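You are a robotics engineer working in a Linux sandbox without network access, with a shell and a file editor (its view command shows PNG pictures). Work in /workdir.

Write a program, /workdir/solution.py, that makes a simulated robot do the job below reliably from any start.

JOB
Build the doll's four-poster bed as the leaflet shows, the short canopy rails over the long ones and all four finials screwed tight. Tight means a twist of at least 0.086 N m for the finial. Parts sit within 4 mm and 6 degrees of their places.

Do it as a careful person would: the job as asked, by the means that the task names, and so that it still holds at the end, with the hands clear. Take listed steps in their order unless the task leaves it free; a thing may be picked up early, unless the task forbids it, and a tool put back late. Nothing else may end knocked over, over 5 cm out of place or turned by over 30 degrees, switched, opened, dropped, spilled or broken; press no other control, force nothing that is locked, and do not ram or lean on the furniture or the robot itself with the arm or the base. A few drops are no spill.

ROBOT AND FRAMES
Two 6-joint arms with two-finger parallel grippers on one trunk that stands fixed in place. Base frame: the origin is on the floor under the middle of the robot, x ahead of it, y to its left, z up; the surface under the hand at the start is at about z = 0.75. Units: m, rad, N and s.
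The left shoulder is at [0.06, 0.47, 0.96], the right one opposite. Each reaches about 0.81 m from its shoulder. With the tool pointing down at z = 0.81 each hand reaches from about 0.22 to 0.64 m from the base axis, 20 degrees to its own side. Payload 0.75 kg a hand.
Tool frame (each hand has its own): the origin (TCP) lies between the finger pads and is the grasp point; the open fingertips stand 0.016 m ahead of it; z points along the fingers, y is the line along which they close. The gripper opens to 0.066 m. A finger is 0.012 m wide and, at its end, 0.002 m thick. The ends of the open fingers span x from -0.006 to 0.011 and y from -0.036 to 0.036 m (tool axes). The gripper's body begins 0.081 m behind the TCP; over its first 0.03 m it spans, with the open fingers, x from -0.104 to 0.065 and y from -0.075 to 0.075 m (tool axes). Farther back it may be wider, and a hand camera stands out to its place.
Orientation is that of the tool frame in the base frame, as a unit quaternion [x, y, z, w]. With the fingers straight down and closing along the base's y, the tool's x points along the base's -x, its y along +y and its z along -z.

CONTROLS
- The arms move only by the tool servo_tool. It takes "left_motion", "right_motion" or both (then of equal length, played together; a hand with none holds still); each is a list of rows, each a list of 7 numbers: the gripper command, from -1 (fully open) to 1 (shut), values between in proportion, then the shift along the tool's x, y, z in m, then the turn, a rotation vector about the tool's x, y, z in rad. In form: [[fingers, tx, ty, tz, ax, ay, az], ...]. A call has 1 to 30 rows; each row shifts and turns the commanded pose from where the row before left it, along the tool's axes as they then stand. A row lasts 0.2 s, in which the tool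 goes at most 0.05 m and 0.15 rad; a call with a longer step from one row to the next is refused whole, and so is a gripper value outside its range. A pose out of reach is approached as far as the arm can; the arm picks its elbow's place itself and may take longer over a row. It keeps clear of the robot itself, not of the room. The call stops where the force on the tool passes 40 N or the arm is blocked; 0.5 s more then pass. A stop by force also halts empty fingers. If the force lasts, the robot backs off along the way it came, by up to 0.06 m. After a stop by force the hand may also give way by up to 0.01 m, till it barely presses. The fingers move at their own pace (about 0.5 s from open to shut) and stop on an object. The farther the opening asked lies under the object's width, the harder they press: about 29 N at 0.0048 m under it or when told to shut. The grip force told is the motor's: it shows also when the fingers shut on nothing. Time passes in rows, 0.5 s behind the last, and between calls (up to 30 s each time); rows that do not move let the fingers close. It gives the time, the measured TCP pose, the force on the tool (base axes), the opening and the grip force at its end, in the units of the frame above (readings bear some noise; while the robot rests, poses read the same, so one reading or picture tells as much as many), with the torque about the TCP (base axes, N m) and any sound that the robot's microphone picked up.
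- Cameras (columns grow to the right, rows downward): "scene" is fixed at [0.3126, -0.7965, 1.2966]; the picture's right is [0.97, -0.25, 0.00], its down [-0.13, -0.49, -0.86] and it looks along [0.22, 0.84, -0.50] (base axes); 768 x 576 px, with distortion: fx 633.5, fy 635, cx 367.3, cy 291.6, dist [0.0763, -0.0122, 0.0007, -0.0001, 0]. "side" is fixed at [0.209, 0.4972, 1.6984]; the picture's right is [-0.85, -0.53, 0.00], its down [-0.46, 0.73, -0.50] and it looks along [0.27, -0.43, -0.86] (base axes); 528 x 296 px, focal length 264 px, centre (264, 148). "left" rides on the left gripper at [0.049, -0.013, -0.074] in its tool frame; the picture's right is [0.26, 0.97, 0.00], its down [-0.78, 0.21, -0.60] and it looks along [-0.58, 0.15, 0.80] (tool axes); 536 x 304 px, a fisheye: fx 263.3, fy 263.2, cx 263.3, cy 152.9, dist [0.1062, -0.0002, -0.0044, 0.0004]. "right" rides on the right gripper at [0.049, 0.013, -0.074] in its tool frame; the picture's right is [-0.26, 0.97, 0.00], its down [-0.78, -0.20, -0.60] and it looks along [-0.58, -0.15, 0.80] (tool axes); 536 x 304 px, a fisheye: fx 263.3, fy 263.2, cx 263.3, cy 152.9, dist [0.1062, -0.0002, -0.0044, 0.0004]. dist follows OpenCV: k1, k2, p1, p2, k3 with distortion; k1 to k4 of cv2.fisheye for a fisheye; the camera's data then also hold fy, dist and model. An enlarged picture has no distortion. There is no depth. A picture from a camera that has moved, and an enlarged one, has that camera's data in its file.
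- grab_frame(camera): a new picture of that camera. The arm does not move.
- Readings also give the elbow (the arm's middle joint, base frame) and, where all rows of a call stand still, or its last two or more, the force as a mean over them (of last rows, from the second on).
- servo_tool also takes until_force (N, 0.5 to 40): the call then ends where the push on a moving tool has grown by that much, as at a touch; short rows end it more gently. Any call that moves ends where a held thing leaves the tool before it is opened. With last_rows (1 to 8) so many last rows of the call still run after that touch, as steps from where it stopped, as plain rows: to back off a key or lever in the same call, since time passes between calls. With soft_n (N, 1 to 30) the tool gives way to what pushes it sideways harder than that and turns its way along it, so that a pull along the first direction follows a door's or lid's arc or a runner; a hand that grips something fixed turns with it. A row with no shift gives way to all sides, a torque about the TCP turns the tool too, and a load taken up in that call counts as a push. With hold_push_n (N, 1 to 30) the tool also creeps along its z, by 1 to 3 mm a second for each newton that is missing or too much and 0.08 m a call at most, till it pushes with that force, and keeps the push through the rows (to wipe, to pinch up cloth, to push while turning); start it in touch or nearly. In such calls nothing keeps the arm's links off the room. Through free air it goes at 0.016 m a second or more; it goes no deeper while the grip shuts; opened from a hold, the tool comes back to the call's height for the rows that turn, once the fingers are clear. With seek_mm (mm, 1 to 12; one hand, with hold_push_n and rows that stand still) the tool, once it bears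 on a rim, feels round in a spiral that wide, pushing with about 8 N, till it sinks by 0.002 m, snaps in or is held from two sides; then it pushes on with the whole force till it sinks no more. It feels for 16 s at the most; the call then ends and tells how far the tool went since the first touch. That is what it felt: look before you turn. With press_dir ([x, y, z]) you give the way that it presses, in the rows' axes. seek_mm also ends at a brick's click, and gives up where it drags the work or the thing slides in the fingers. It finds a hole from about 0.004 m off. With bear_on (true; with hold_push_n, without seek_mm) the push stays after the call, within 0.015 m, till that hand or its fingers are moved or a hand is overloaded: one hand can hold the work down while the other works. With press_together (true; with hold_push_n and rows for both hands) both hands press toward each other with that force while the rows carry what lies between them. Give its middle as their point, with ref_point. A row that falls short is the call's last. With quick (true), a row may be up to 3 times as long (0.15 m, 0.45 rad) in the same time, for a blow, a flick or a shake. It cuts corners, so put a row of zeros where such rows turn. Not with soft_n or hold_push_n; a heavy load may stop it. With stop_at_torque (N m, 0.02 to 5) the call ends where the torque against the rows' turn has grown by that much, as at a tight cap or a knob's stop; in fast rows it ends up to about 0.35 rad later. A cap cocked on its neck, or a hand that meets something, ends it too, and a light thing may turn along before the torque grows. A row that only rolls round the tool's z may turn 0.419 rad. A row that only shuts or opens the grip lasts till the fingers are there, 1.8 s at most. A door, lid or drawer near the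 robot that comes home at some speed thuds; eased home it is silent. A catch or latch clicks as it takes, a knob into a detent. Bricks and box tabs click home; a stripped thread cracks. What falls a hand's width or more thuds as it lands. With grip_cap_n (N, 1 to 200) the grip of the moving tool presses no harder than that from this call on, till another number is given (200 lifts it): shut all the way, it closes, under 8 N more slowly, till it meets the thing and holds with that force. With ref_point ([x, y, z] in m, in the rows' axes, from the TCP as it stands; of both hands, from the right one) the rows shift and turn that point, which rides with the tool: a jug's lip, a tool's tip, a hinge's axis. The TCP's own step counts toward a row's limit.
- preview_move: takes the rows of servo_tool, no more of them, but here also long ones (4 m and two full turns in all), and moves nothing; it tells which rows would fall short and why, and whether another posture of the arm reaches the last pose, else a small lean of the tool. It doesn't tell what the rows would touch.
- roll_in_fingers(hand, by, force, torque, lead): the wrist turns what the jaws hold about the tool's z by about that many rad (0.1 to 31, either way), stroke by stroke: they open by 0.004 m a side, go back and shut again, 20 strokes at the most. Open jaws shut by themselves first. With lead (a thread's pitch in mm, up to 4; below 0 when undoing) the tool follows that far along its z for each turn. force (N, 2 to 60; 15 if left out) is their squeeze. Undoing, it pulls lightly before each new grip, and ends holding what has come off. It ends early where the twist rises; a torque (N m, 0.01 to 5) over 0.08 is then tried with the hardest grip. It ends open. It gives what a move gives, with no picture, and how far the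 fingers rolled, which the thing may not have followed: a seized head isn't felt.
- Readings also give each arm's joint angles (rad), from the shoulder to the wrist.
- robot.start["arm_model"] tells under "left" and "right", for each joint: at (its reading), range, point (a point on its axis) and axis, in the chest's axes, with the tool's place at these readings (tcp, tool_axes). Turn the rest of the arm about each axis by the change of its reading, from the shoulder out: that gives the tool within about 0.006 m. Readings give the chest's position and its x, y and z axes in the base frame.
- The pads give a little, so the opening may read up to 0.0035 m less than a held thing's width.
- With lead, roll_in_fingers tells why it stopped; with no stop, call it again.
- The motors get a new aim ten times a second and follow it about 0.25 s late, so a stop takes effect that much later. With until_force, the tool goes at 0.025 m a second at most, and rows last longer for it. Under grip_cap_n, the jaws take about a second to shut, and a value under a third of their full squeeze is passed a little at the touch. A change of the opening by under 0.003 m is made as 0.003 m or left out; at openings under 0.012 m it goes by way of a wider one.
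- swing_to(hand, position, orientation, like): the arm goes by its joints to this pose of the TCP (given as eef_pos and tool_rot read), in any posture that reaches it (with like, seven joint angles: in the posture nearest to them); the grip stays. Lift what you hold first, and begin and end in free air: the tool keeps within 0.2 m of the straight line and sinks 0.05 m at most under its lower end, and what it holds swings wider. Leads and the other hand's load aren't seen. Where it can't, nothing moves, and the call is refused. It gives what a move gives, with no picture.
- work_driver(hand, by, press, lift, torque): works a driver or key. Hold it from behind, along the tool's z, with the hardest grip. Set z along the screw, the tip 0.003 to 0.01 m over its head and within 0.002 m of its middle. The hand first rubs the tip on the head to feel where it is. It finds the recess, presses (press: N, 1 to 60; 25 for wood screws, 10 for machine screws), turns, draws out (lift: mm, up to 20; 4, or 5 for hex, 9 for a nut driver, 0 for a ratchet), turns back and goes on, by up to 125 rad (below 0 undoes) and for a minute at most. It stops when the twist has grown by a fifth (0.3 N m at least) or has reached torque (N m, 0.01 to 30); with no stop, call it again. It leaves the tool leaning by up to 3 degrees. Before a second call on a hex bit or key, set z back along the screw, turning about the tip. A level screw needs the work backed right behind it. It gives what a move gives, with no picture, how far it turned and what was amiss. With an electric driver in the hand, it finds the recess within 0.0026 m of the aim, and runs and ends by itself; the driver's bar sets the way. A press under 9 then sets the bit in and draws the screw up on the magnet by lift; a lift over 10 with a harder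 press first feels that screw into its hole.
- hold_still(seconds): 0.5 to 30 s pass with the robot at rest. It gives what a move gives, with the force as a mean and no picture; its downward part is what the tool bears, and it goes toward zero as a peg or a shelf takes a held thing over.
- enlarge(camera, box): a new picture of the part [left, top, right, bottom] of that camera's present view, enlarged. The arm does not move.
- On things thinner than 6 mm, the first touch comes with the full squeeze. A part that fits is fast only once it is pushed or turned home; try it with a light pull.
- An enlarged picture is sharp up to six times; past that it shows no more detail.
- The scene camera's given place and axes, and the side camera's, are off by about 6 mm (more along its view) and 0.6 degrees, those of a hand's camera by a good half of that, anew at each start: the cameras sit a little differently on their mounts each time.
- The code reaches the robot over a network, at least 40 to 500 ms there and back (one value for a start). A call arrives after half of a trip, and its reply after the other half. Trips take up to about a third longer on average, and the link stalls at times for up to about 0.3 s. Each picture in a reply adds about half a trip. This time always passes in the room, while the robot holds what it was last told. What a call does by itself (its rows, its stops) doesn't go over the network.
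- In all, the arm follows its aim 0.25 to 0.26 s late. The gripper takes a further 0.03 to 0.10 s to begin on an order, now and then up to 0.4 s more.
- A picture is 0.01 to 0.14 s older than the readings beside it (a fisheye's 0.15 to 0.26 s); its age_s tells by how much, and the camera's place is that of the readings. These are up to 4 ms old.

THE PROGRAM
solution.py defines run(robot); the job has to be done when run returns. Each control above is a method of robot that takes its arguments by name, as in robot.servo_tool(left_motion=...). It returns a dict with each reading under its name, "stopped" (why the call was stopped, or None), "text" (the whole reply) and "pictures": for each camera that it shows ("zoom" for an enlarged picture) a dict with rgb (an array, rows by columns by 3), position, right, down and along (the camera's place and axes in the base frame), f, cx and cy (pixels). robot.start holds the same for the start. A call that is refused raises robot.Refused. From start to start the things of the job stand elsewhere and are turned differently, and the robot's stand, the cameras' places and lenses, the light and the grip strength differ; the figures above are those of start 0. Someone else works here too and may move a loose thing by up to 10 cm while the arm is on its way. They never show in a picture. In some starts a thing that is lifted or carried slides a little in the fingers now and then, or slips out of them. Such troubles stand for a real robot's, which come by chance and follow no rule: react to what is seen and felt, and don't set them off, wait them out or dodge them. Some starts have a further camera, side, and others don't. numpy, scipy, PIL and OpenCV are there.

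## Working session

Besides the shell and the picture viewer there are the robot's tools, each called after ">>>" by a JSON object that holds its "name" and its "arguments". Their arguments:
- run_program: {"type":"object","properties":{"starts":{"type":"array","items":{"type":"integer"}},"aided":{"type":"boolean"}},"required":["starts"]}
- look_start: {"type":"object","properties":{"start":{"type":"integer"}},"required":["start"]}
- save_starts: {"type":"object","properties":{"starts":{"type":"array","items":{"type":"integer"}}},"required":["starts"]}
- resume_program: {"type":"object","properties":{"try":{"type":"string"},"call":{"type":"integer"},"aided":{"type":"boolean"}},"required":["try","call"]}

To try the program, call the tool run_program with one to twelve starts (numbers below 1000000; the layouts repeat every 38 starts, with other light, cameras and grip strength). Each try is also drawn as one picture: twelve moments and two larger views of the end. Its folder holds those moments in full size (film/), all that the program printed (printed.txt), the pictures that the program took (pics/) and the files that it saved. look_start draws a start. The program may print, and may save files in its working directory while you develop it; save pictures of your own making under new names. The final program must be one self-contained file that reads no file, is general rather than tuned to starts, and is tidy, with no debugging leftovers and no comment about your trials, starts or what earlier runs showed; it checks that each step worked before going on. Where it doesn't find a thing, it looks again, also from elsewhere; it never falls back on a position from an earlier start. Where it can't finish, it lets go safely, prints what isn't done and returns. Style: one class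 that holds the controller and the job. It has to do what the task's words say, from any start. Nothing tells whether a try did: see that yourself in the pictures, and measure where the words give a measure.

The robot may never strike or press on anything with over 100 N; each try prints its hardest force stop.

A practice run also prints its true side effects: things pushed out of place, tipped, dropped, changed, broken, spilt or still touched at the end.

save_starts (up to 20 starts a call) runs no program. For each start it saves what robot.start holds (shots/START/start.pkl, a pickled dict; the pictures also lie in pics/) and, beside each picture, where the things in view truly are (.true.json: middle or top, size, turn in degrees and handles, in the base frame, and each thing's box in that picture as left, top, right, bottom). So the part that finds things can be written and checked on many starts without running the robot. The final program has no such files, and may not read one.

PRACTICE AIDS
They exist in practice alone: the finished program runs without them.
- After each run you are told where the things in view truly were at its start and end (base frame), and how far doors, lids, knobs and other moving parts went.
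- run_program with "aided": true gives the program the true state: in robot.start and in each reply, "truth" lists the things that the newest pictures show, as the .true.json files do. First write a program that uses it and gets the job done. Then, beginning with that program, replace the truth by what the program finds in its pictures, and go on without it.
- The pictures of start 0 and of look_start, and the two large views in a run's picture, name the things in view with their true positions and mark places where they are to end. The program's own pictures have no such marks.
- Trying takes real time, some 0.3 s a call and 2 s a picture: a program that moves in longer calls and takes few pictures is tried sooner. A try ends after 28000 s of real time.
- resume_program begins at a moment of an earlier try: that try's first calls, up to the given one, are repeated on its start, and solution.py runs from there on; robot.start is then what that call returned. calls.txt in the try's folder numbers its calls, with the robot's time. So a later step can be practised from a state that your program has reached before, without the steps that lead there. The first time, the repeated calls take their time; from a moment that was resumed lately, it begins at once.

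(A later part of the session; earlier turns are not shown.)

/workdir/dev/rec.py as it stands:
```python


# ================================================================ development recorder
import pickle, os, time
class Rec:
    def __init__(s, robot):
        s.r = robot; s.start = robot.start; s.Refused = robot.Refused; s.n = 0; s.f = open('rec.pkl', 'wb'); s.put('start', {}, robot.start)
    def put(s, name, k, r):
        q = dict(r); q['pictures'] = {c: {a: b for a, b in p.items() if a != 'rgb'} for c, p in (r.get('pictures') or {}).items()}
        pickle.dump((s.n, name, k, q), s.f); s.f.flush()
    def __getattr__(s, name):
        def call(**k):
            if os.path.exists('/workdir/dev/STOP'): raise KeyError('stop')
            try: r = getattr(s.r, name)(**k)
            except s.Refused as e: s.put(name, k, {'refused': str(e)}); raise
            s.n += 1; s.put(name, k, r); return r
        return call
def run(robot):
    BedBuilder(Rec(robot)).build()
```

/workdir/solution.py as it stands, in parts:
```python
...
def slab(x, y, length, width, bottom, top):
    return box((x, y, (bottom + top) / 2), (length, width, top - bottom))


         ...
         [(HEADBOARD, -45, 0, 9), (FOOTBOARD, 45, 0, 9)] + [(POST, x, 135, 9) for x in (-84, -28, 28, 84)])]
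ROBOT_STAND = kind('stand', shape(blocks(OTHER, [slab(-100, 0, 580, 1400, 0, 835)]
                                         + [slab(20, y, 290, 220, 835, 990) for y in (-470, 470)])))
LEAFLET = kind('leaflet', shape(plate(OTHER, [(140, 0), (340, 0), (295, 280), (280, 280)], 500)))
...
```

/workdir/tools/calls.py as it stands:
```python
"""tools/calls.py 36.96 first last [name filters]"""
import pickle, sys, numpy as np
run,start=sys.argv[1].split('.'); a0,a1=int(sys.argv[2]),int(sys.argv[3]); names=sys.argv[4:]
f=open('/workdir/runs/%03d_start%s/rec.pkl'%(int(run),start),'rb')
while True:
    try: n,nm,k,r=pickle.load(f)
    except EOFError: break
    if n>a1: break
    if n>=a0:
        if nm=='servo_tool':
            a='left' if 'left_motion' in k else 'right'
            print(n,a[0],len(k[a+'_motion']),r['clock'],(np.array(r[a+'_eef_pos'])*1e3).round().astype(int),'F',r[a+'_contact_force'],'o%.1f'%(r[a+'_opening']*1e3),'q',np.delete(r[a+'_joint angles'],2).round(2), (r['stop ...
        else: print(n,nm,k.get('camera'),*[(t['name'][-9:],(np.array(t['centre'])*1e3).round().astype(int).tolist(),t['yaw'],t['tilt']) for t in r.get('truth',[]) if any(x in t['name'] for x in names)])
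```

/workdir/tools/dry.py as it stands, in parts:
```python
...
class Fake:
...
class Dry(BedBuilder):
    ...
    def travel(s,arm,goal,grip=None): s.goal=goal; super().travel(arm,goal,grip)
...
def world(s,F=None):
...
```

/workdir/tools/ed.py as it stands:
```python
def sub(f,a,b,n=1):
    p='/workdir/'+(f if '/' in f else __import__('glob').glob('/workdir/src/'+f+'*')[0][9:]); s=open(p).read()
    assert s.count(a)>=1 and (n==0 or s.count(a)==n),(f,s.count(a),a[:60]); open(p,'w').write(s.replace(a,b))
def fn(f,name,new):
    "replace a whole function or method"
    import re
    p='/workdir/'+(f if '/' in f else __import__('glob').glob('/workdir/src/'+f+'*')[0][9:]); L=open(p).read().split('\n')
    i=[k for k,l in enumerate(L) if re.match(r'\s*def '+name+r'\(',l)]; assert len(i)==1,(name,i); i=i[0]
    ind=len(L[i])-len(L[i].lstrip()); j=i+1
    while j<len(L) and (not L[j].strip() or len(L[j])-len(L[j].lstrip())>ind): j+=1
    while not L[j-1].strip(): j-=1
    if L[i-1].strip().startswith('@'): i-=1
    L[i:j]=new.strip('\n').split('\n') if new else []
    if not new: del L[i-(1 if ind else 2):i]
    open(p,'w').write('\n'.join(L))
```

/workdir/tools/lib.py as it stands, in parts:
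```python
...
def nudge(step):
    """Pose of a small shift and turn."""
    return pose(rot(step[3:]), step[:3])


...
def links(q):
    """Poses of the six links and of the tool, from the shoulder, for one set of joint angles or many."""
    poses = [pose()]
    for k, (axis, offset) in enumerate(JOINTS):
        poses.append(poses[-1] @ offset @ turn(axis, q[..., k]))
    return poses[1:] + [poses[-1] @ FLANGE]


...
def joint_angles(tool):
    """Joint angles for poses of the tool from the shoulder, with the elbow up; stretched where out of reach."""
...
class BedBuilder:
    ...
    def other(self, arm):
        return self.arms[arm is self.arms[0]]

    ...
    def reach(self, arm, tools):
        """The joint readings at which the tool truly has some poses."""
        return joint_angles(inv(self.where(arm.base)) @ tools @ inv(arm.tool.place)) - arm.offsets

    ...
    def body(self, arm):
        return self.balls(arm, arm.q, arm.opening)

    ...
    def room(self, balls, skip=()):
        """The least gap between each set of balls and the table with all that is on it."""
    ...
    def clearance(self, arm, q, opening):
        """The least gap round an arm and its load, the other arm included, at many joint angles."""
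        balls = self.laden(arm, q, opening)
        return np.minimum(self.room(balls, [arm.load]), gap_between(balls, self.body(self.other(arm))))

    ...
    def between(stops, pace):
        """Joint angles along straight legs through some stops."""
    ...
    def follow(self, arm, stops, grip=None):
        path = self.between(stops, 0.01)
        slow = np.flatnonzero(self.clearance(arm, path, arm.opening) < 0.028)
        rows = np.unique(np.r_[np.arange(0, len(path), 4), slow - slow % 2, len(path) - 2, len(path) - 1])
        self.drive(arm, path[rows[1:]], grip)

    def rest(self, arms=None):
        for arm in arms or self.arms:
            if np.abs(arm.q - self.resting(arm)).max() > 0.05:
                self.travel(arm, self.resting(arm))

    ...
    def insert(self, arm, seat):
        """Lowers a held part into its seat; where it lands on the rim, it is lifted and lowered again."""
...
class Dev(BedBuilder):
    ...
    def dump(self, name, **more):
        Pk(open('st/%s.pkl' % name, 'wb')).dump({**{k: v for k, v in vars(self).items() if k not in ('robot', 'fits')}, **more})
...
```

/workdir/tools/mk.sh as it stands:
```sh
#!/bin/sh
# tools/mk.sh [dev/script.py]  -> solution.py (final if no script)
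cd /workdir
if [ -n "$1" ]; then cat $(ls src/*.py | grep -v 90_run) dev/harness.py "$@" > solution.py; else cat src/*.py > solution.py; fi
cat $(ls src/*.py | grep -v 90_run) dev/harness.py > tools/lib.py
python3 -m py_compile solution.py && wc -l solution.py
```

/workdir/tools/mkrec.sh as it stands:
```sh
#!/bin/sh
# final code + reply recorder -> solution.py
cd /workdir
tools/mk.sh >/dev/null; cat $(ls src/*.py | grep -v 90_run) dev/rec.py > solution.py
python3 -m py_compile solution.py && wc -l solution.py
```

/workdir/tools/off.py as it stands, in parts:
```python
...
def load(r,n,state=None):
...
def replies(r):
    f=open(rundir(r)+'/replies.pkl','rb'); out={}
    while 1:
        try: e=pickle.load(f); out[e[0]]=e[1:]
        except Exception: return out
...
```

```bash
cd /workdir && python3 tools/calls.py 36.58 700 708; grep -E "stroke|STEP ti" runs/036_start94/log.txt | head -22 | cut -c1-150;  python3 tools/calls.py 36.94 924 945 frame; grep -E "stroke|STEP ti" runs/036_start94/log.txt | tail -12 | cut -c1-150
```

```text
700 r 5 1205.0 [357 -41 777] F [2.5, 4.7, 3.7] o19.2 q [ 0.98  0.82  1.25 -0.04  1.08 -0.6 ] 
701 r 1 1205.9 [357 -41 776] F [-0.2, -0.7, 1.2] o19.2 q [ 0.98  0.82  1.25 -0.04  1.08 -0.6 ] 
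702 r 2 1206.9 [358 -41 775] F [3.5, 6.3, 1.0] o33.1 q [ 0.98  0.82  1.25 -0.04  1.07 -0.6 ] 
703 r 5 1208.5 [357 -40 820] F [-1.2, -1.6, -6.1] o33.1 q [ 0.98  0.75  1.23 -0.04  1.17 -0.6 ] 
704 r 30 1220.1 [-130 -201 1464] F [0.1, -1.9, -6.9] o33.1 q [ 1.82  0.4   0.65  2.49  1.87 -0.25] 
705 r 30 1220.9 [-122 -212 1470] F [1.3, -2.0, -7.3] o33.1 q [ 1.84  0.4   0.64  2.54  1.88 -0.24]  right hand out of reach, approached as far as the arm can: row 1 (row 1: the arm would meet the robot's body; short by 0.011 m and 0.052 rad)
706 r 30 1227.6 [ 357 -337 1244] F [7.9, 1.5, 10.0] o33.1 q [ 0.25 -0.42  1.53  0.28  1.36 -0.07] 
707 r 5 1229.2 [ 369 -415 1237] F [7.7, 1.5, 9.4] o33.1 q [ 0.12 -0.48  1.6   0.09  1.31 -0.06] 
708 r 9 1231.7 [ 404 -256 1123] F [1.8, -0.3, 5.7] o66.0 q [ 0.34 -0.17  1.7   0.51  1.15 -0.41] 
#841 === STEP ti26 task20 tighten a finial cpu 340 04:37:49
#849 stroke l 14 t45 N6 0.18/20.4 [-134.9   79.   229.9] bed [521.4 -40.4]
#853 stroke l 14 t45 N6 0.23/20.0 [-135.3   78.6  229.6] bed [521.3 -41.1]
#857 stroke l 14 t45 N6 0.18/19.7 [-134.8   78.8  229.6] bed [521.6 -40.7]
#860 stroke l 14 t45 N6 0.19/19.8 [-135.1   78.6  229.4] bed [521.8 -41. ]
#863 stroke l 14 t45 N6 0.20/20.0 [-135.4   78.2  229.1] bed [521.8 -41.3]
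#869 stroke l 14 t45 N6 0.27/19.3 [-135.3   78.   228.9] bed [521.9 -41.3]
#872 stroke l 14 t45 N6 0.26/19.9 [-135.3   77.9  228.7] bed [522.  -41.3]
#875 stroke l 14 t45 N6 0.21/20.2 [-135.2   77.9  228.5] bed [522.  -41.2]
#878 stroke l 14 t45 N6 0.24/20.3 [-135.3   77.9  228.3] bed [522.3 -41.2]
#881 stroke l 14 t45 N6 0.17/20.5 [-135.2   77.7  228.1] bed [522.5 -41. ]
#884 stroke l 14 t45 N6 0.23/20.5 [-135.1   77.5  227.8] bed [522.  -41.5]
#887 stroke l 14 t45 N6 0.27/20.4 [-135.2   77.6  227.5] bed [522.  -41.6]
#890 stroke l 14 t45 N6 0.22/20.3 [-135.2   77.6  227.3] bed [522.3 -41.7]
#894 stroke l 14 t45 N6 0.21/20.0 [-135.2   77.5  227. ] bed [521.9 -41.6]
#897 stroke l 14 t45 N6 0.15/19.6 [-135.2   77.5  226.8] bed [522.2 -41.3]
#900 stroke l 14 t45 N6 0.20/19.8 [-134.9   77.3  226.4] bed [521.8 -42.1]
#904 stroke l 14 t45 N6 0.20/19.9 [-134.8   77.3  226.1] bed [521.7 -42.3]
#910 stroke l 14 t45 N6 0.21/20.2 [-134.9   77.1  225.8] bed [521.8 -42.1]
#914 stroke l 14 t45 N6 0.15/20.5 [-135.    77.2  225.6] bed [522.1 -41.8]
#917 stroke l 14 t45 N6 0.24/20.6 [-134.4   77.4  225.4] bed [522.  -41.4]
#920 stroke l 14 t45 N6 0.17/20.6 [-134.2   77.4  225.2] bed [522.  -41.2]
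924 l 15 1577.7 [ 592  103 1005] F [-18.7, 6.8, -3.9] o20.6 q [ 0.4   0.82  0.71  0.78  1.23 -1.19] 
925 l 18 1582.1 [582  95 985] F [-15.6, 17.3, -4.7] o32.6 q [ 0.8   0.84  0.67 -0.62  1.26  1.1 ] 
926 enlarge left ('bed frame', [523, -52, 780], -84.0, 0)
927 l 2 1583.5 [584  98 986] F [13.6, -14.3, 0.7] o32.6 q [ 0.79  0.83  0.67 -0.62  1.26  1.1 ] 
928 l 2 1584.5 [582  96 984] F [1.3, -0.8, 3.7] o32.6 q [ 0.8   0.83  0.68 -0.63  1.25  1.11] 
929 l 15 1588.8 [ 595  107 1006] F [-18.5, 9.3, -3.3] o19.6 q [ 0.39  0.82  0.7   0.78  1.24 -1.19] 
930 l 18 1593.2 [583  96 985] F [-16.5, 16.2, -4.4] o32.5 q [ 0.79  0.84  0.67 -0.62  1.25  1.11] 
931 enlarge left ('bed frame', [525, -54, 780], -85.0, 0)
932 l 2 1594.9 [587  93 985] F [-16.9, 17.6, -3.3] o32.5 q [ 0.79  0.86  0.62 -0.61  1.26  1.08] 
933 l 16 1599.5 [ 596  101 1006] F [-20.3, 8.2, -4.0] o20.6 q [ 0.4   0.86  0.62  0.78  1.26 -1.16] 
934 l 18 1603.7 [588  92 986] F [-9.7, 10.5, -1.5] o32.5 q [ 0.79  0.88  0.59 -0.61  1.29  1.07] 
935 enlarge left ('bed frame', [525, -54, 780], -85.0, 0)
936 l 16 1608.7 [ 595  100 1001] F [-2.7, 1.4, -1.2] o0.0 q [ 0.47  0.64  1.03  0.62  0.85 -0.85] stopped in row 13 (left hand): the held thing left the tool; the commanded pose 
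937 l 1 1609.5 [ 594  100 1001] F [-8.9, 3.6, -4.6] o0.0 q [ 0.47  0.64  1.03  0.62  0.85 -0.85] 
938 l 2 1610.5 [ 594   99 1002] F [5.2, -3.0, 1.3] o14.0 q [ 0.47  0.64  1.03  0.62  0.85 -0.86] 
939 l 5 1612.1 [ 576  127 1040] F [15.7, -8.5, 1.0] o14.0 q [ 0.44  0.5   1.14  0.64  0.89 -0.88] 
940 l 13 1615.3 [ 362  411 1242] F [7.0, -1.4, 7.1] o14.0 q [ 0.18 -0.51  1.6   0.02  1.3  -0.01] 
941 r 9 1617.8 [ 385 -221 1092] F [2.4, 0.1, 5.5] o66.0 q [ 0.52 -0.2   1.81  0.34  0.97 -0.3 ] 
942 enlarge right ('bed frame', [530, -60, 780], -88.0, 0)
943 r 4 1620.2 [ 413 -274 1114] F [-11.4, -1.6, -8.1] o66.0 q [ 0.24 -0.12  1.67  0.59  1.25 -0.52] 
944 enlarge right ('bed frame', [530, -60, 780], -88.0, 0)
945 r 8 1624.0 [ 608 -227 1024] F [-23.1, -3.1, -5.4] o33.0 q [ 0.2   0.68  0.86  0.74  1.34 -1.24] 
#1195 stroke l 9 t25 NNone 0.12/32.5 0.09/32.5 0.08/32.5 0.00/32.5 [-134.1  -80.   224. ] bed [525.2 -50.4]
#1200 stroke l 9 t25 N25 0.15/19.2 0.25/19.2 0.32/19.4 [-134.2  -80.   224. ] bed [524.8 -50.8]
#1206 stroke l 9 t25 N25 0.23/20.2 0.17/19.7 0.24/19.4 0.19/20.2 [-134.2  -80.   224. ] bed [525.2 -50.9]
#1207 === STEP ti26 task25 tighten a finial cpu 395 04:38:36
#1213 stroke l 13 t55 N6 0.28/20.6 [-133.4   81.   224.4] bed [525.6 -51.2]
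#1217 stroke l 13 t55 N6 0.29/20.6 [-133.5   81.4  224.1] bed [525.4 -51.5]
#1220 stroke l 13 t55 N6 0.28/20.6 [-133.8   81.5  224. ] bed [525.4 -51.3]
#1225 stroke l 10 t55 N6 0.21/19.9 [-133.8   81.6  224. ] bed [525.3 -51.9]
#1230 stroke l 9 t55 NNone 0.13/32.8 0.10/32.8 -0.05/32.8 0.11/32.8 [-133.8   81.6  224. ] bed [525.3 -51.9]
#1235 stroke l 9 t55 NNone 0.14/32.8 0.10/32.8 -0.02/32.8 0.15/32.8 [-133.8   81.6  224. ] bed [525.3 -51.9]
#1239 stroke l 9 t55 N25 0.30/19.7 0.31/19.4 [-133.9   81.6  224. ] bed [526.5 -52.4]
#1246 stroke l 9 t55 N25 0.25/19.8 0.27/19.4 0.07/20.2 0.21/19.7 [-133.9   81.6  223.9] bed [525.2 -52.2]
```

```bash
cd /workdir && cat > tmp/a3.py <<'E'
import sys; sys.path.insert(0,'/workdir/tools')
from lib import *
np.set_printoptions(precision=2)
f=open('runs/036_start94/rec.pkl','rb')
while True:
    n,nm,k,r=pickle.load(f)
    if n==934: q=np.delete(r['left_joint angles'],2)*[-1,1,1,-1,1,-1]; T=links(q)[-1]
    if n==936:
        print([l for l in r['text'].split('\n') if not l.startswith(('left_','right_','chest'))])
        for row in k['left_motion']: T=T@nudge(np.array(row[1:])); print(joint_angles(T))
        break
E
python3 tmp/a3.py; grep -l "robot's body" runs/*/log.txt; python3 - <<'E'
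import pickle,glob,collections,re
import numpy as np
C=collections.Counter()
for p in sorted(glob.glob('/workdir/runs/036*/rec.pkl')):
    f=open(p,'rb'); xs=[]; el=[]
    while True:
        try: n,nm,k,r=pickle.load(f)
        except EOFError: break
        if nm=='servo_tool':
            for l in r['text'].split('\n'):
                if not l.startswith(('left_','right_','chest','clock')): C[re.sub(r'[\d.]+','#',l)[:170]]+=1
            a='left' if 'left_motion' in k else 'right'
            xs.append(r[a+'_eef_pos'][0]); el.append(r[a+'_joint angles'][3])
    print(p[-19:-8],np.sort(xs)[:4],np.sort(el)[:6])
for k,v in C.most_common(): print(v,k)
E
```

```text
['clock: 1608.7', "left joints allow a turn about the tool's z of: [2.094, -3.84]", 'stopped in row 13 (left hand): the held thing left the tool; the commanded pose is now the measured one']
[-0.79  0.88  0.59  0.61  1.29 -1.07]
[-0.79  0.83  0.61  0.61  1.27 -1.07]
[-0.77  0.73  0.8   0.58  1.11 -1.  ]
[-0.74  0.66  0.93  0.53  0.97 -0.9 ]
[-0.71  0.6   1.03  0.45  0.85 -0.76]
[-0.68  0.57  1.1   0.35  0.74 -0.58]
[-0.65  0.54  1.14  0.2   0.67 -0.35]
[-0.61  0.53  1.16  0.01  0.63 -0.09]
[-0.57  0.53  1.16 -0.19  0.63  0.19]
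[-0.53  0.58  1.13 -0.37  0.68  0.45]
[-0.5   0.61  1.08 -0.52  0.75  0.68]
[-0.47  0.65  1.02 -0.63  0.86  0.86]
[-0.44  0.7   0.92 -0.7   0.98  1.  ]
[-0.42  0.78  0.79 -0.75  1.12  1.1 ]
[-0.41  0.83  0.69 -0.76  1.2   1.13]
[-0.4   0.88  0.59 -0.78  1.28  1.16]
runs/029_start53/log.txt
runs/031_start87/log.txt
runs/036_start58/log.txt
036_start58 [-0.1296 -0.1221  0.1935  0.1969] [0.489 0.489 0.497 0.51  0.515 0.522]
036_start59 [0.1565 0.1579 0.1608 0.168 ] [0.415 0.45  0.459 0.466 0.469 0.482]
036_start60 [0.1866 0.1977 0.2117 0.2175] [0.447 0.45  0.482 0.49  0.492 0.531]
036_start61 [0.1721 0.195  0.2028 0.2217] [0.469 0.504 0.508 0.548 0.56  0.565]
036_start62 [0.0812 0.1788 0.1863 0.2202] [0.412 0.463 0.471 0.471 0.504 0.555]
036_start63 [0.1934 0.1967 0.1974 0.2332] [0.436 0.443 0.463 0.466 0.497 0.499]
036_start94 [0.1887 0.1977 0.1986 0.2087] [0.532 0.546 0.55  0.56  0.579 0.588]
036_start95 [0.168  0.1956 0.1995 0.2302] [0.426 0.442 0.48  0.506 0.557 0.565]
036_start96 [0.1881 0.1959 0.2172 0.2272] [0.452 0.463 0.464 0.475 0.475 0.489]
036_start97 [0.2229 0.2742 0.2798 0.2855] [0.45  0.457 0.471 0.473 0.496 0.499]
3864 right joints allow a turn about the tool's z of: [#, -#]
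3449 left joints allow a turn about the tool's z of: [#, -#]
587 stops so far: #, the hardest at # N
6 left joints allow a turn about the tool's z of: [#, #]
4 right joints allow a turn about the tool's z of: [#, #]
2 stopped in row # (right hand): the held thing left the tool; the commanded pose is now the measured one
1 right hand out of reach, approached as far as the arm can: row # (row #: the arm would meet the robot's body; short by # m and # rad)
1 the left wrist leant on something, up to # N
1 heard: thud, thud
1 stopped in row # (left hand): the held thing left the tool; the commanded pose is now the measured one
1 stopped in row # (right hand): the force on the tool passed its limit at # N (the readings are from after the stop) (hand on the other arm); the commanded pose is now the
```

```bash
cd /workdir && grep -h -A1 "robot's body" runs/029_start53/log.txt runs/031_start87/log.txt | cut -c1-250; python3 - <<'E'
import pickle,re,numpy as np
for r in ('029_start53','031_start87'):
    ns=[int(l.split()[0][1:]) for l in open(f'/workdir/runs/{r}/log.txt') if "robot's body" in l]
    try:
      f=open(f'/workdir/runs/{r}/replies.pkl','rb')
      while True:
        n,nm,k,q=pickle.load(f)
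        if n in ns:
            a='left' if 'left_motion' in k else 'right'; print(r,n,a,q[a+'_eef_pos'],q[a+'_joint angles'],q[a+'_elbow'])
    except Exception as e: print(e)
E
tail -n2 tmp/r95.txt tmp/r97.txt
```

```text
#728 TEXT right hand out of reach, approached as far as the arm can: row 1 (row 1: the arm would meet the robot's body; short by 0.004 m and 0.0 rad)
#728 clasp right opening 26.9 of 21.0
--
#649 TEXT right hand out of reach, approached as far as the arm can: row 28 (row 28: the arm would meet the robot's body; short by 0.004 m and 0.017 rad)
#649 MISHAP RuntimeError('the right arm fell short: out of reach') install/install/fetch/pick/pick/travel/follow/drive/drive/command
[Errno 2] No such file or directory: '/workdir/runs/029_start53/replies.pkl'
031_start87 649 right [-0.1594, 0.021, 1.2948] [1.625, 0.351, 0.0, 1.068, 1.674, 1.316, -0.4] [0.0512, -0.3108, 1.2208]
Ran out of input
==> tmp/r95.txt <==

==> tmp/r97.txt <==
```

```bash
cd /workdir && python3 - <<'E'
import sys; sys.path.insert(0,'tools')
from ed import *
sub('20','''[slab(-100, 0, 580, 1400, 0, 835)]
''','''[slab(-100, 0, 580, 1400, 0, 835), slab(-200, 0, 400, 500, 835, 1800)]
''')
E
tools/mk.sh; awk 'length>120' solution.py; cat tools/dry.py; for s in 95 97; do grep -vE "trk |see |REJ|LOST|refit|stops so|lower" runs/036_start$s/log.txt | grep -B5 -A12 -m1 MISHAP | cut -c1-200; done
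```

```text
2122 solution.py
# kinematic dry run of the planner on the known layouts: dry.py start...
import sys; sys.path.insert(0,'/workdir/tools')
from off import *
import json
class Fake:
    def __init__(s,st): s.start=st; s.calls=0; s.rows=0
class Dry(BedBuilder):
    def say(s,*a): pass
    def drive(s,arm,path,grip=None,**k):
        s.robot.calls+=1; s.robot.rows+=len(path)
        if grip is not None: arm.grip=arm.opening=grip
        if len(path):
            if not ((np.array(path)>JOINT_RANGE[0]-0.09)&(np.array(path)<JOINT_RANGE[1]+0.09)).all() and s.frame: s.out.append('RANGE! %s %s>%s'%('/'.join(f.name for f in traceback.extract_stack()[-4:-1]),(arm.q*100).astype(int),(path[-1]*100).astype(int)))
            arm.q=arm.aim=np.array(path[-1]); s.pose_joints(arm)
    def travel(s,arm,goal,grip=None): s.goal=goal; super().travel(arm,goal,grip)
    def clasp(s,arm,part,n): s.w=part.kind.widths[n]-.001; super().clasp(arm,part,n)
    def set_fingers(s,arm,o): arm.grip=o; arm.opening=o or s.w
    def shove(s,part): t=time.process_time(); w=min(s.pushes(part),key=lambda w:w.cost,default=None); s.out.append('shove %s %.1fs'%(w and (round(w.cost),w.arm.name,((w.end-w.start)[:3,3]*1e3).round()),time.process_time()-t))
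    def inspect(s,*a,**k): return []
    def command(s,arm,aims,grip=None,**k):
        if grip is not None: arm.grip=arm.opening=grip
    def photograph(s,*a): return None
    def pick(s,arm,part,n): s.out.append('pick %s%s'%(arm.name[0],desc(part.kind,n))); super().pick(arm,part,n)
    def hand_over(s,g,t,part,n,place): s.out.append('over %s%s'%(t.name[0],desc(part.kind,n))); super().hand_over(g,t,part,n,place)
    def set_down(s,arm,place): part=arm.load; s.out.append('down %s up%.0f'%((place[:2,3]*100).round(),place[2,2])); super().set_down(arm,place); s.reset(part,None,place,1)
    def insert(s,arm,seat):
        part=arm.load; tool=lambda h: s.where(s.frame)@shift(0,0,h)@seat@inv(part.place)
        s.travel(arm,s.reach(arm,tool(part.kind.entry+HOVER)))
        s.watch(s.other(arm),apply(s.where(s.frame)@shift(0,0,part.kind.entry+.006)@seat,part.kind.ends),np.eye(3)*1e-7)
        s.glide(arm,tool(0)); s.out.append('q2 %.2f q4 %.2f'%(arm.q[2],arm.q[4])); s.let_go(arm,s.frame)
def desc(k,n):
    g=k.grips[n]; p=apply(g,[.003,0,0])*1e3; return '(%d,%d,%d t%d w%d)'%(*p.round(),round(np.degrees(np.arccos(-g[2,2]))),k.spans[n]*1e3)
def world(s,F=None):
    st=pickle.load(open(f'/workdir/shots/{s}/start.pkl','rb')); best={}
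    for f in glob.glob(f'/workdir/shots/{s}/pics/*.true.json'):
        j=json.load(open(f)); j=j if isinstance(j,list) else j.get('things',j)
        for name in {t['name'] for t in j}:
            L=[t for t in j if t['name']==name]
            if len(L)>len(best.get(name,[])): best[name]=L
    d=Dry(Fake(st)); d.out=[]
    P=lambda t: shift(*t['centre'][:2],TABLE)@turn(EZ,np.radians(-abs(t['yaw']) if t['yaw']<0 else t['yaw']-180))
    d.frame.place=P(best['doll bed frame'][0])
    for t,name in zip(d.trays,('long canopy rail','bed slat','doll bed headboard')):
        c=t.kind.contents[0][1][:2,3]; t.place=P(min(best[name],key=lambda t:t['centre'][0]))@shift(*-c,0)
    r=np.random.default_rng(s); n=0
    while n<4:
        p=apply(t.place,[r.uniform(-.15,.15),r.uniform(-.17,-.06),0]); g=d.ground(p+0.016*np.mgrid[-1:2,-1:2,0:1].reshape(3,-1).T,d.things)
        if np.ptp(g)<1e-3 and g[0]<.76: d.finials[n].place=shift(*p[:2],g[0])@turn(EZ,r.uniform(0,7))@FINIAL.rests[r.random()<.7]; n+=1
    for a in d.arms: a.q=a.aim=d.resting(a); d.pose_joints(a)
    return d
if __name__=='__main__':
  verbose='-v' in sys.argv
  for s in [int(a) for a in sys.argv[1:] if a!='-v']:
    d=world(s); T=time.process_time(); tot=[]
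    for k,(sort,seat) in enumerate(STEPS):
        d.out=[]; t=time.process_time(); bad=False
        try: d.insert(*d.fetch([x for x in d.things if x.kind is sort and x.parent is not d.frame],seat@sort.alike))
        except RuntimeError as e:
            Dev.dump(d,'dry%d_%d'%(s,k),goal=getattr(d,'goal',None)); d.out.append('FAIL %s %s'%(e,'/'.join(f.name for f in traceback.extract_tb(e.__traceback__)[1:]))); part=([a.load for a in d.arms if a.load]+[x for x in d.things if x.kind is sort and x.parent is not d.frame])[0]; d.reset(part,d.frame,seat,.1)
            for a in d.arms: a.load=None; a.q=d.resting(a); d.pose_joints(a)
        if k==17:
            for f in [x for x in d.things if x.kind is FINIAL]:
                try: a,g=d.widest_stroke(f); tot.append('%s%d/t%.0f'%(a.name[0],len(g),np.degrees(np.arccos(-g[0][2,2]))))
                except RuntimeError as e: tot.append('NONE')
            strokes=tot[-4:]
        tot+=d.out
        if verbose or any('FAIL' in o or '!' in o for o in d.out): print(' ',s,k,sort.name,*d.out,'%.1fs'%(time.process_time()-t))
    print(s,d.frame.place[:2,3]*1e3,'calls',d.robot.calls,'rows',d.robot.rows,'overs',sum(o[:4]=='over' for o in tot),'downs',sum(o[:4]=='down' for o in tot),'cpu %.0f'%(time.process_time()-T),*strokes,flush=True)
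```

```bash
cd /workdir && python3 - <<'E'
import sys; sys.path.insert(0,'tools')
from ed import *
sub('tools/dry.py','''    def clasp(s''','''    def follow(s,arm,stops,grip=None):
        p=s.between(stops,0.01); g=s.clearance(arm,p,max(arm.opening,grip or 0)).min()
        if g<-0.005: s.out.append('DEEP! %.0f %s'%(g*1e3,'/'.join(f.name for f in traceback.extract_stack()[-6:-1])))
        if len(p)>250: s.out.append('LONG! %d %s'%(len(p),'/'.join(f.name for f in traceback.extract_stack()[-6:-1])))
        super().follow(arm,stops,grip)
    def clasp(s''')
sub('tools/dry.py','''        s.travel(arm,s.reach(arm,tool(part''','''        if s.room(s.body(s.other(arm)),[part])<0.02: s.rest([s.other(arm)])
        s.travel(arm,s.reach(arm,tool(part''')
sub('tools/dry.py','''def world(s,F=None):
    st=pickle.load(open(f'/workdir/shots/{s}/start.pkl','rb')); best={}
    for f in glob.glob(f'/workdir/shots/{s}/pics/*.true.json'):
''','''def world(s,F=None):
    lay=s%26; best={}
    st=pickle.load(open(f'/workdir/shots/{lay%20}/start.pkl','rb'))
    if lay>19:
        for t in pickle.load(open(f'/workdir/keep/rec{lay}.pkl','rb'))[3]['truth']: best.setdefault(t['name'],[]).append(t)
    for f in glob.glob(f'/workdir/shots/{lay}/pics/*.true.json'):
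''')
sub('tools/dry.py',"d=Dry(Fake(st)); d.out=[]","d=Dry(Fake(st)); d.out=[]; d.random=np.random.default_rng(s)")
import pickle
for s in range(20,26): pickle.dump(pickle.load(open(f'runs/036_start{s+38}/rec.pkl','rb')),open(f'keep/rec{s}.pkl','wb'))
E
export OPENBLAS_NUM_THREADS=1; python3 tools/dry.py 21 25; tail -n2 tmp/r95.txt tmp/r97.txt; for s in 95 97; do grep -vE "trk |see |REJ|LOST|refit|stops so|lower" runs/036_start$s/log.txt | grep -B5 -A12 -m1 MISHAP | cut -c1-200; done
```

```text
21 [547.   0.] calls 194 rows 2023 overs 6 downs 1 cpu 41 l43/t0 r12/t45 l11/t45 r42/t0
25 [544.  26.] calls 195 rows 1975 overs 4 downs 3 cpu 42 l42/t0 l14/t45 r23/t25 r13/t55
==> tmp/r95.txt <==
Setback while trying to fit a finial: the right arm fell short: stopped in row 5 (right hand): the held thing left the tool; the commanded pose is now the measured one
Setback while trying to recover: a part has slipped out of the fingers

==> tmp/r97.txt <==
#653 DONE [ 0.1  0.5 -0.2  4.6 -5.   0.8]
#653 === STEP 15 task17 fit a finial cpu 146 04:40:40
#653 pick right 27 (-9,0,6 t110 w21)
#658 clasp right opening 19.8 of 21.0
#661 TEXT stopped in row 5 (right hand): the held thing left the tool; the commanded pose is now the measured one
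#661 MISHAP RuntimeError('the right arm fell short: stopped in row 5 (right hand): the held thing left the tool; the commanded pose is now the measured one') install/install/fetch/set_down/travel/foll
#661 === STEP re task18 recover cpu 149 04:40:43
#662 MISHAP RuntimeError('a part has slipped out of the fingers') recover/rest/travel/follow/drive/drive
#662 === STEP re task19 recover cpu 149 04:40:43
#663 LOSE finial 27 [ 383.1 -394.6  811. ]
#679 === STEP fi27 task20 find a finial cpu 151 04:40:46
#685 FOUND finial 27 [ 344.1 -394.2  768. ] up [-99.5 -10.4  -1.1]
#685 === STEP 15 task21 fit a finial cpu 154 04:40:48
#685 pick right 27 (-10,0,9 t90 w21)
#690 clasp right opening 19.4 of 21.0
#710 DONE [  0.2   0.4   0.1  10.3 -18.5  -1.4]
#710 === STEP 16 task22 fit a finial cpu 161 04:40:58
#710 pick right 29 (-9,5,13 t90 w26)
#748 DONE [-0.3 -0.   0.  -1.2 -1.2  2.5]
#748 === STEP 15 task17 fit a finial cpu 166 04:41:56
#748 pick right 27 (-8,2,15 t55 w21)
#753 clasp right opening 20.0 of 21.0
#754 TEXT stopped in row 6 (right hand): the held thing left the tool; the commanded pose is now the measured one
#754 MISHAP RuntimeError('the right arm fell short: stopped in row 6 (right hand): the held thing left the tool; the commanded pose is now the measured one') install/install/fetch/pick/pick/glide/driv
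#754 === STEP re task18 recover cpu 168 04:42:00
#755 MISHAP RuntimeError('a part has slipped out of the fingers') recover/rest/travel/follow/drive/drive
#755 === STEP re task19 recover cpu 168 04:42:00
#756 LOSE finial 27 [ 359.6 -315.7  794.1]
#770 === STEP fi27 task20 find a finial cpu 171 04:42:04
#776 FOUND finial 27 [ 336.7 -290.5  761.1] up [-99.9   1.9  -3.1]
#776 === STEP 15 task21 fit a finial cpu 173 04:42:07
#776 pick right 27 (-9,0,14 t65 w21)
#781 clasp right opening 19.6 of 21.0
#799 DONE [ 0.3  0.3 -0.3  3.7 -0.   6. ]
#799 === STEP 16 task22 fit a finial cpu 179 04:42:16
#799 pick right 28 (-10,0,13 t90 w26)
```

```bash
cd /workdir && grep -E "STEP|pick|over" runs/036_start63/log.txt | cut -c1-70 | awk '/STEP/{printf "\n%s %s:", $1, $4; next}{printf " %s", $2}'; echo; for s in 58 60 61 62 63 94 95 97; do rm -rf runs/036_start$s/pics runs/036_start$s/ov runs/036_start$s/st/v*; done; rm -rf runs/033_start2?/pics; cp -r src tmp/src_v9; tools/mkrec.sh; mkdir -p tmp/drylib; cp tools/lib.py tools/dry.py tools/off.py tmp/drylib/; (OPENBLAS_NUM_THREADS=1 nohup nice -n 19 python3 tools/dry.py $(seq 26 120) > tmp/dry1.log 2>&1 &)
```

```text
#0 fi:
#69 fi26:
#87 0: pick
#127 1: pick
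#159 2: pick
2137 solution.py
```

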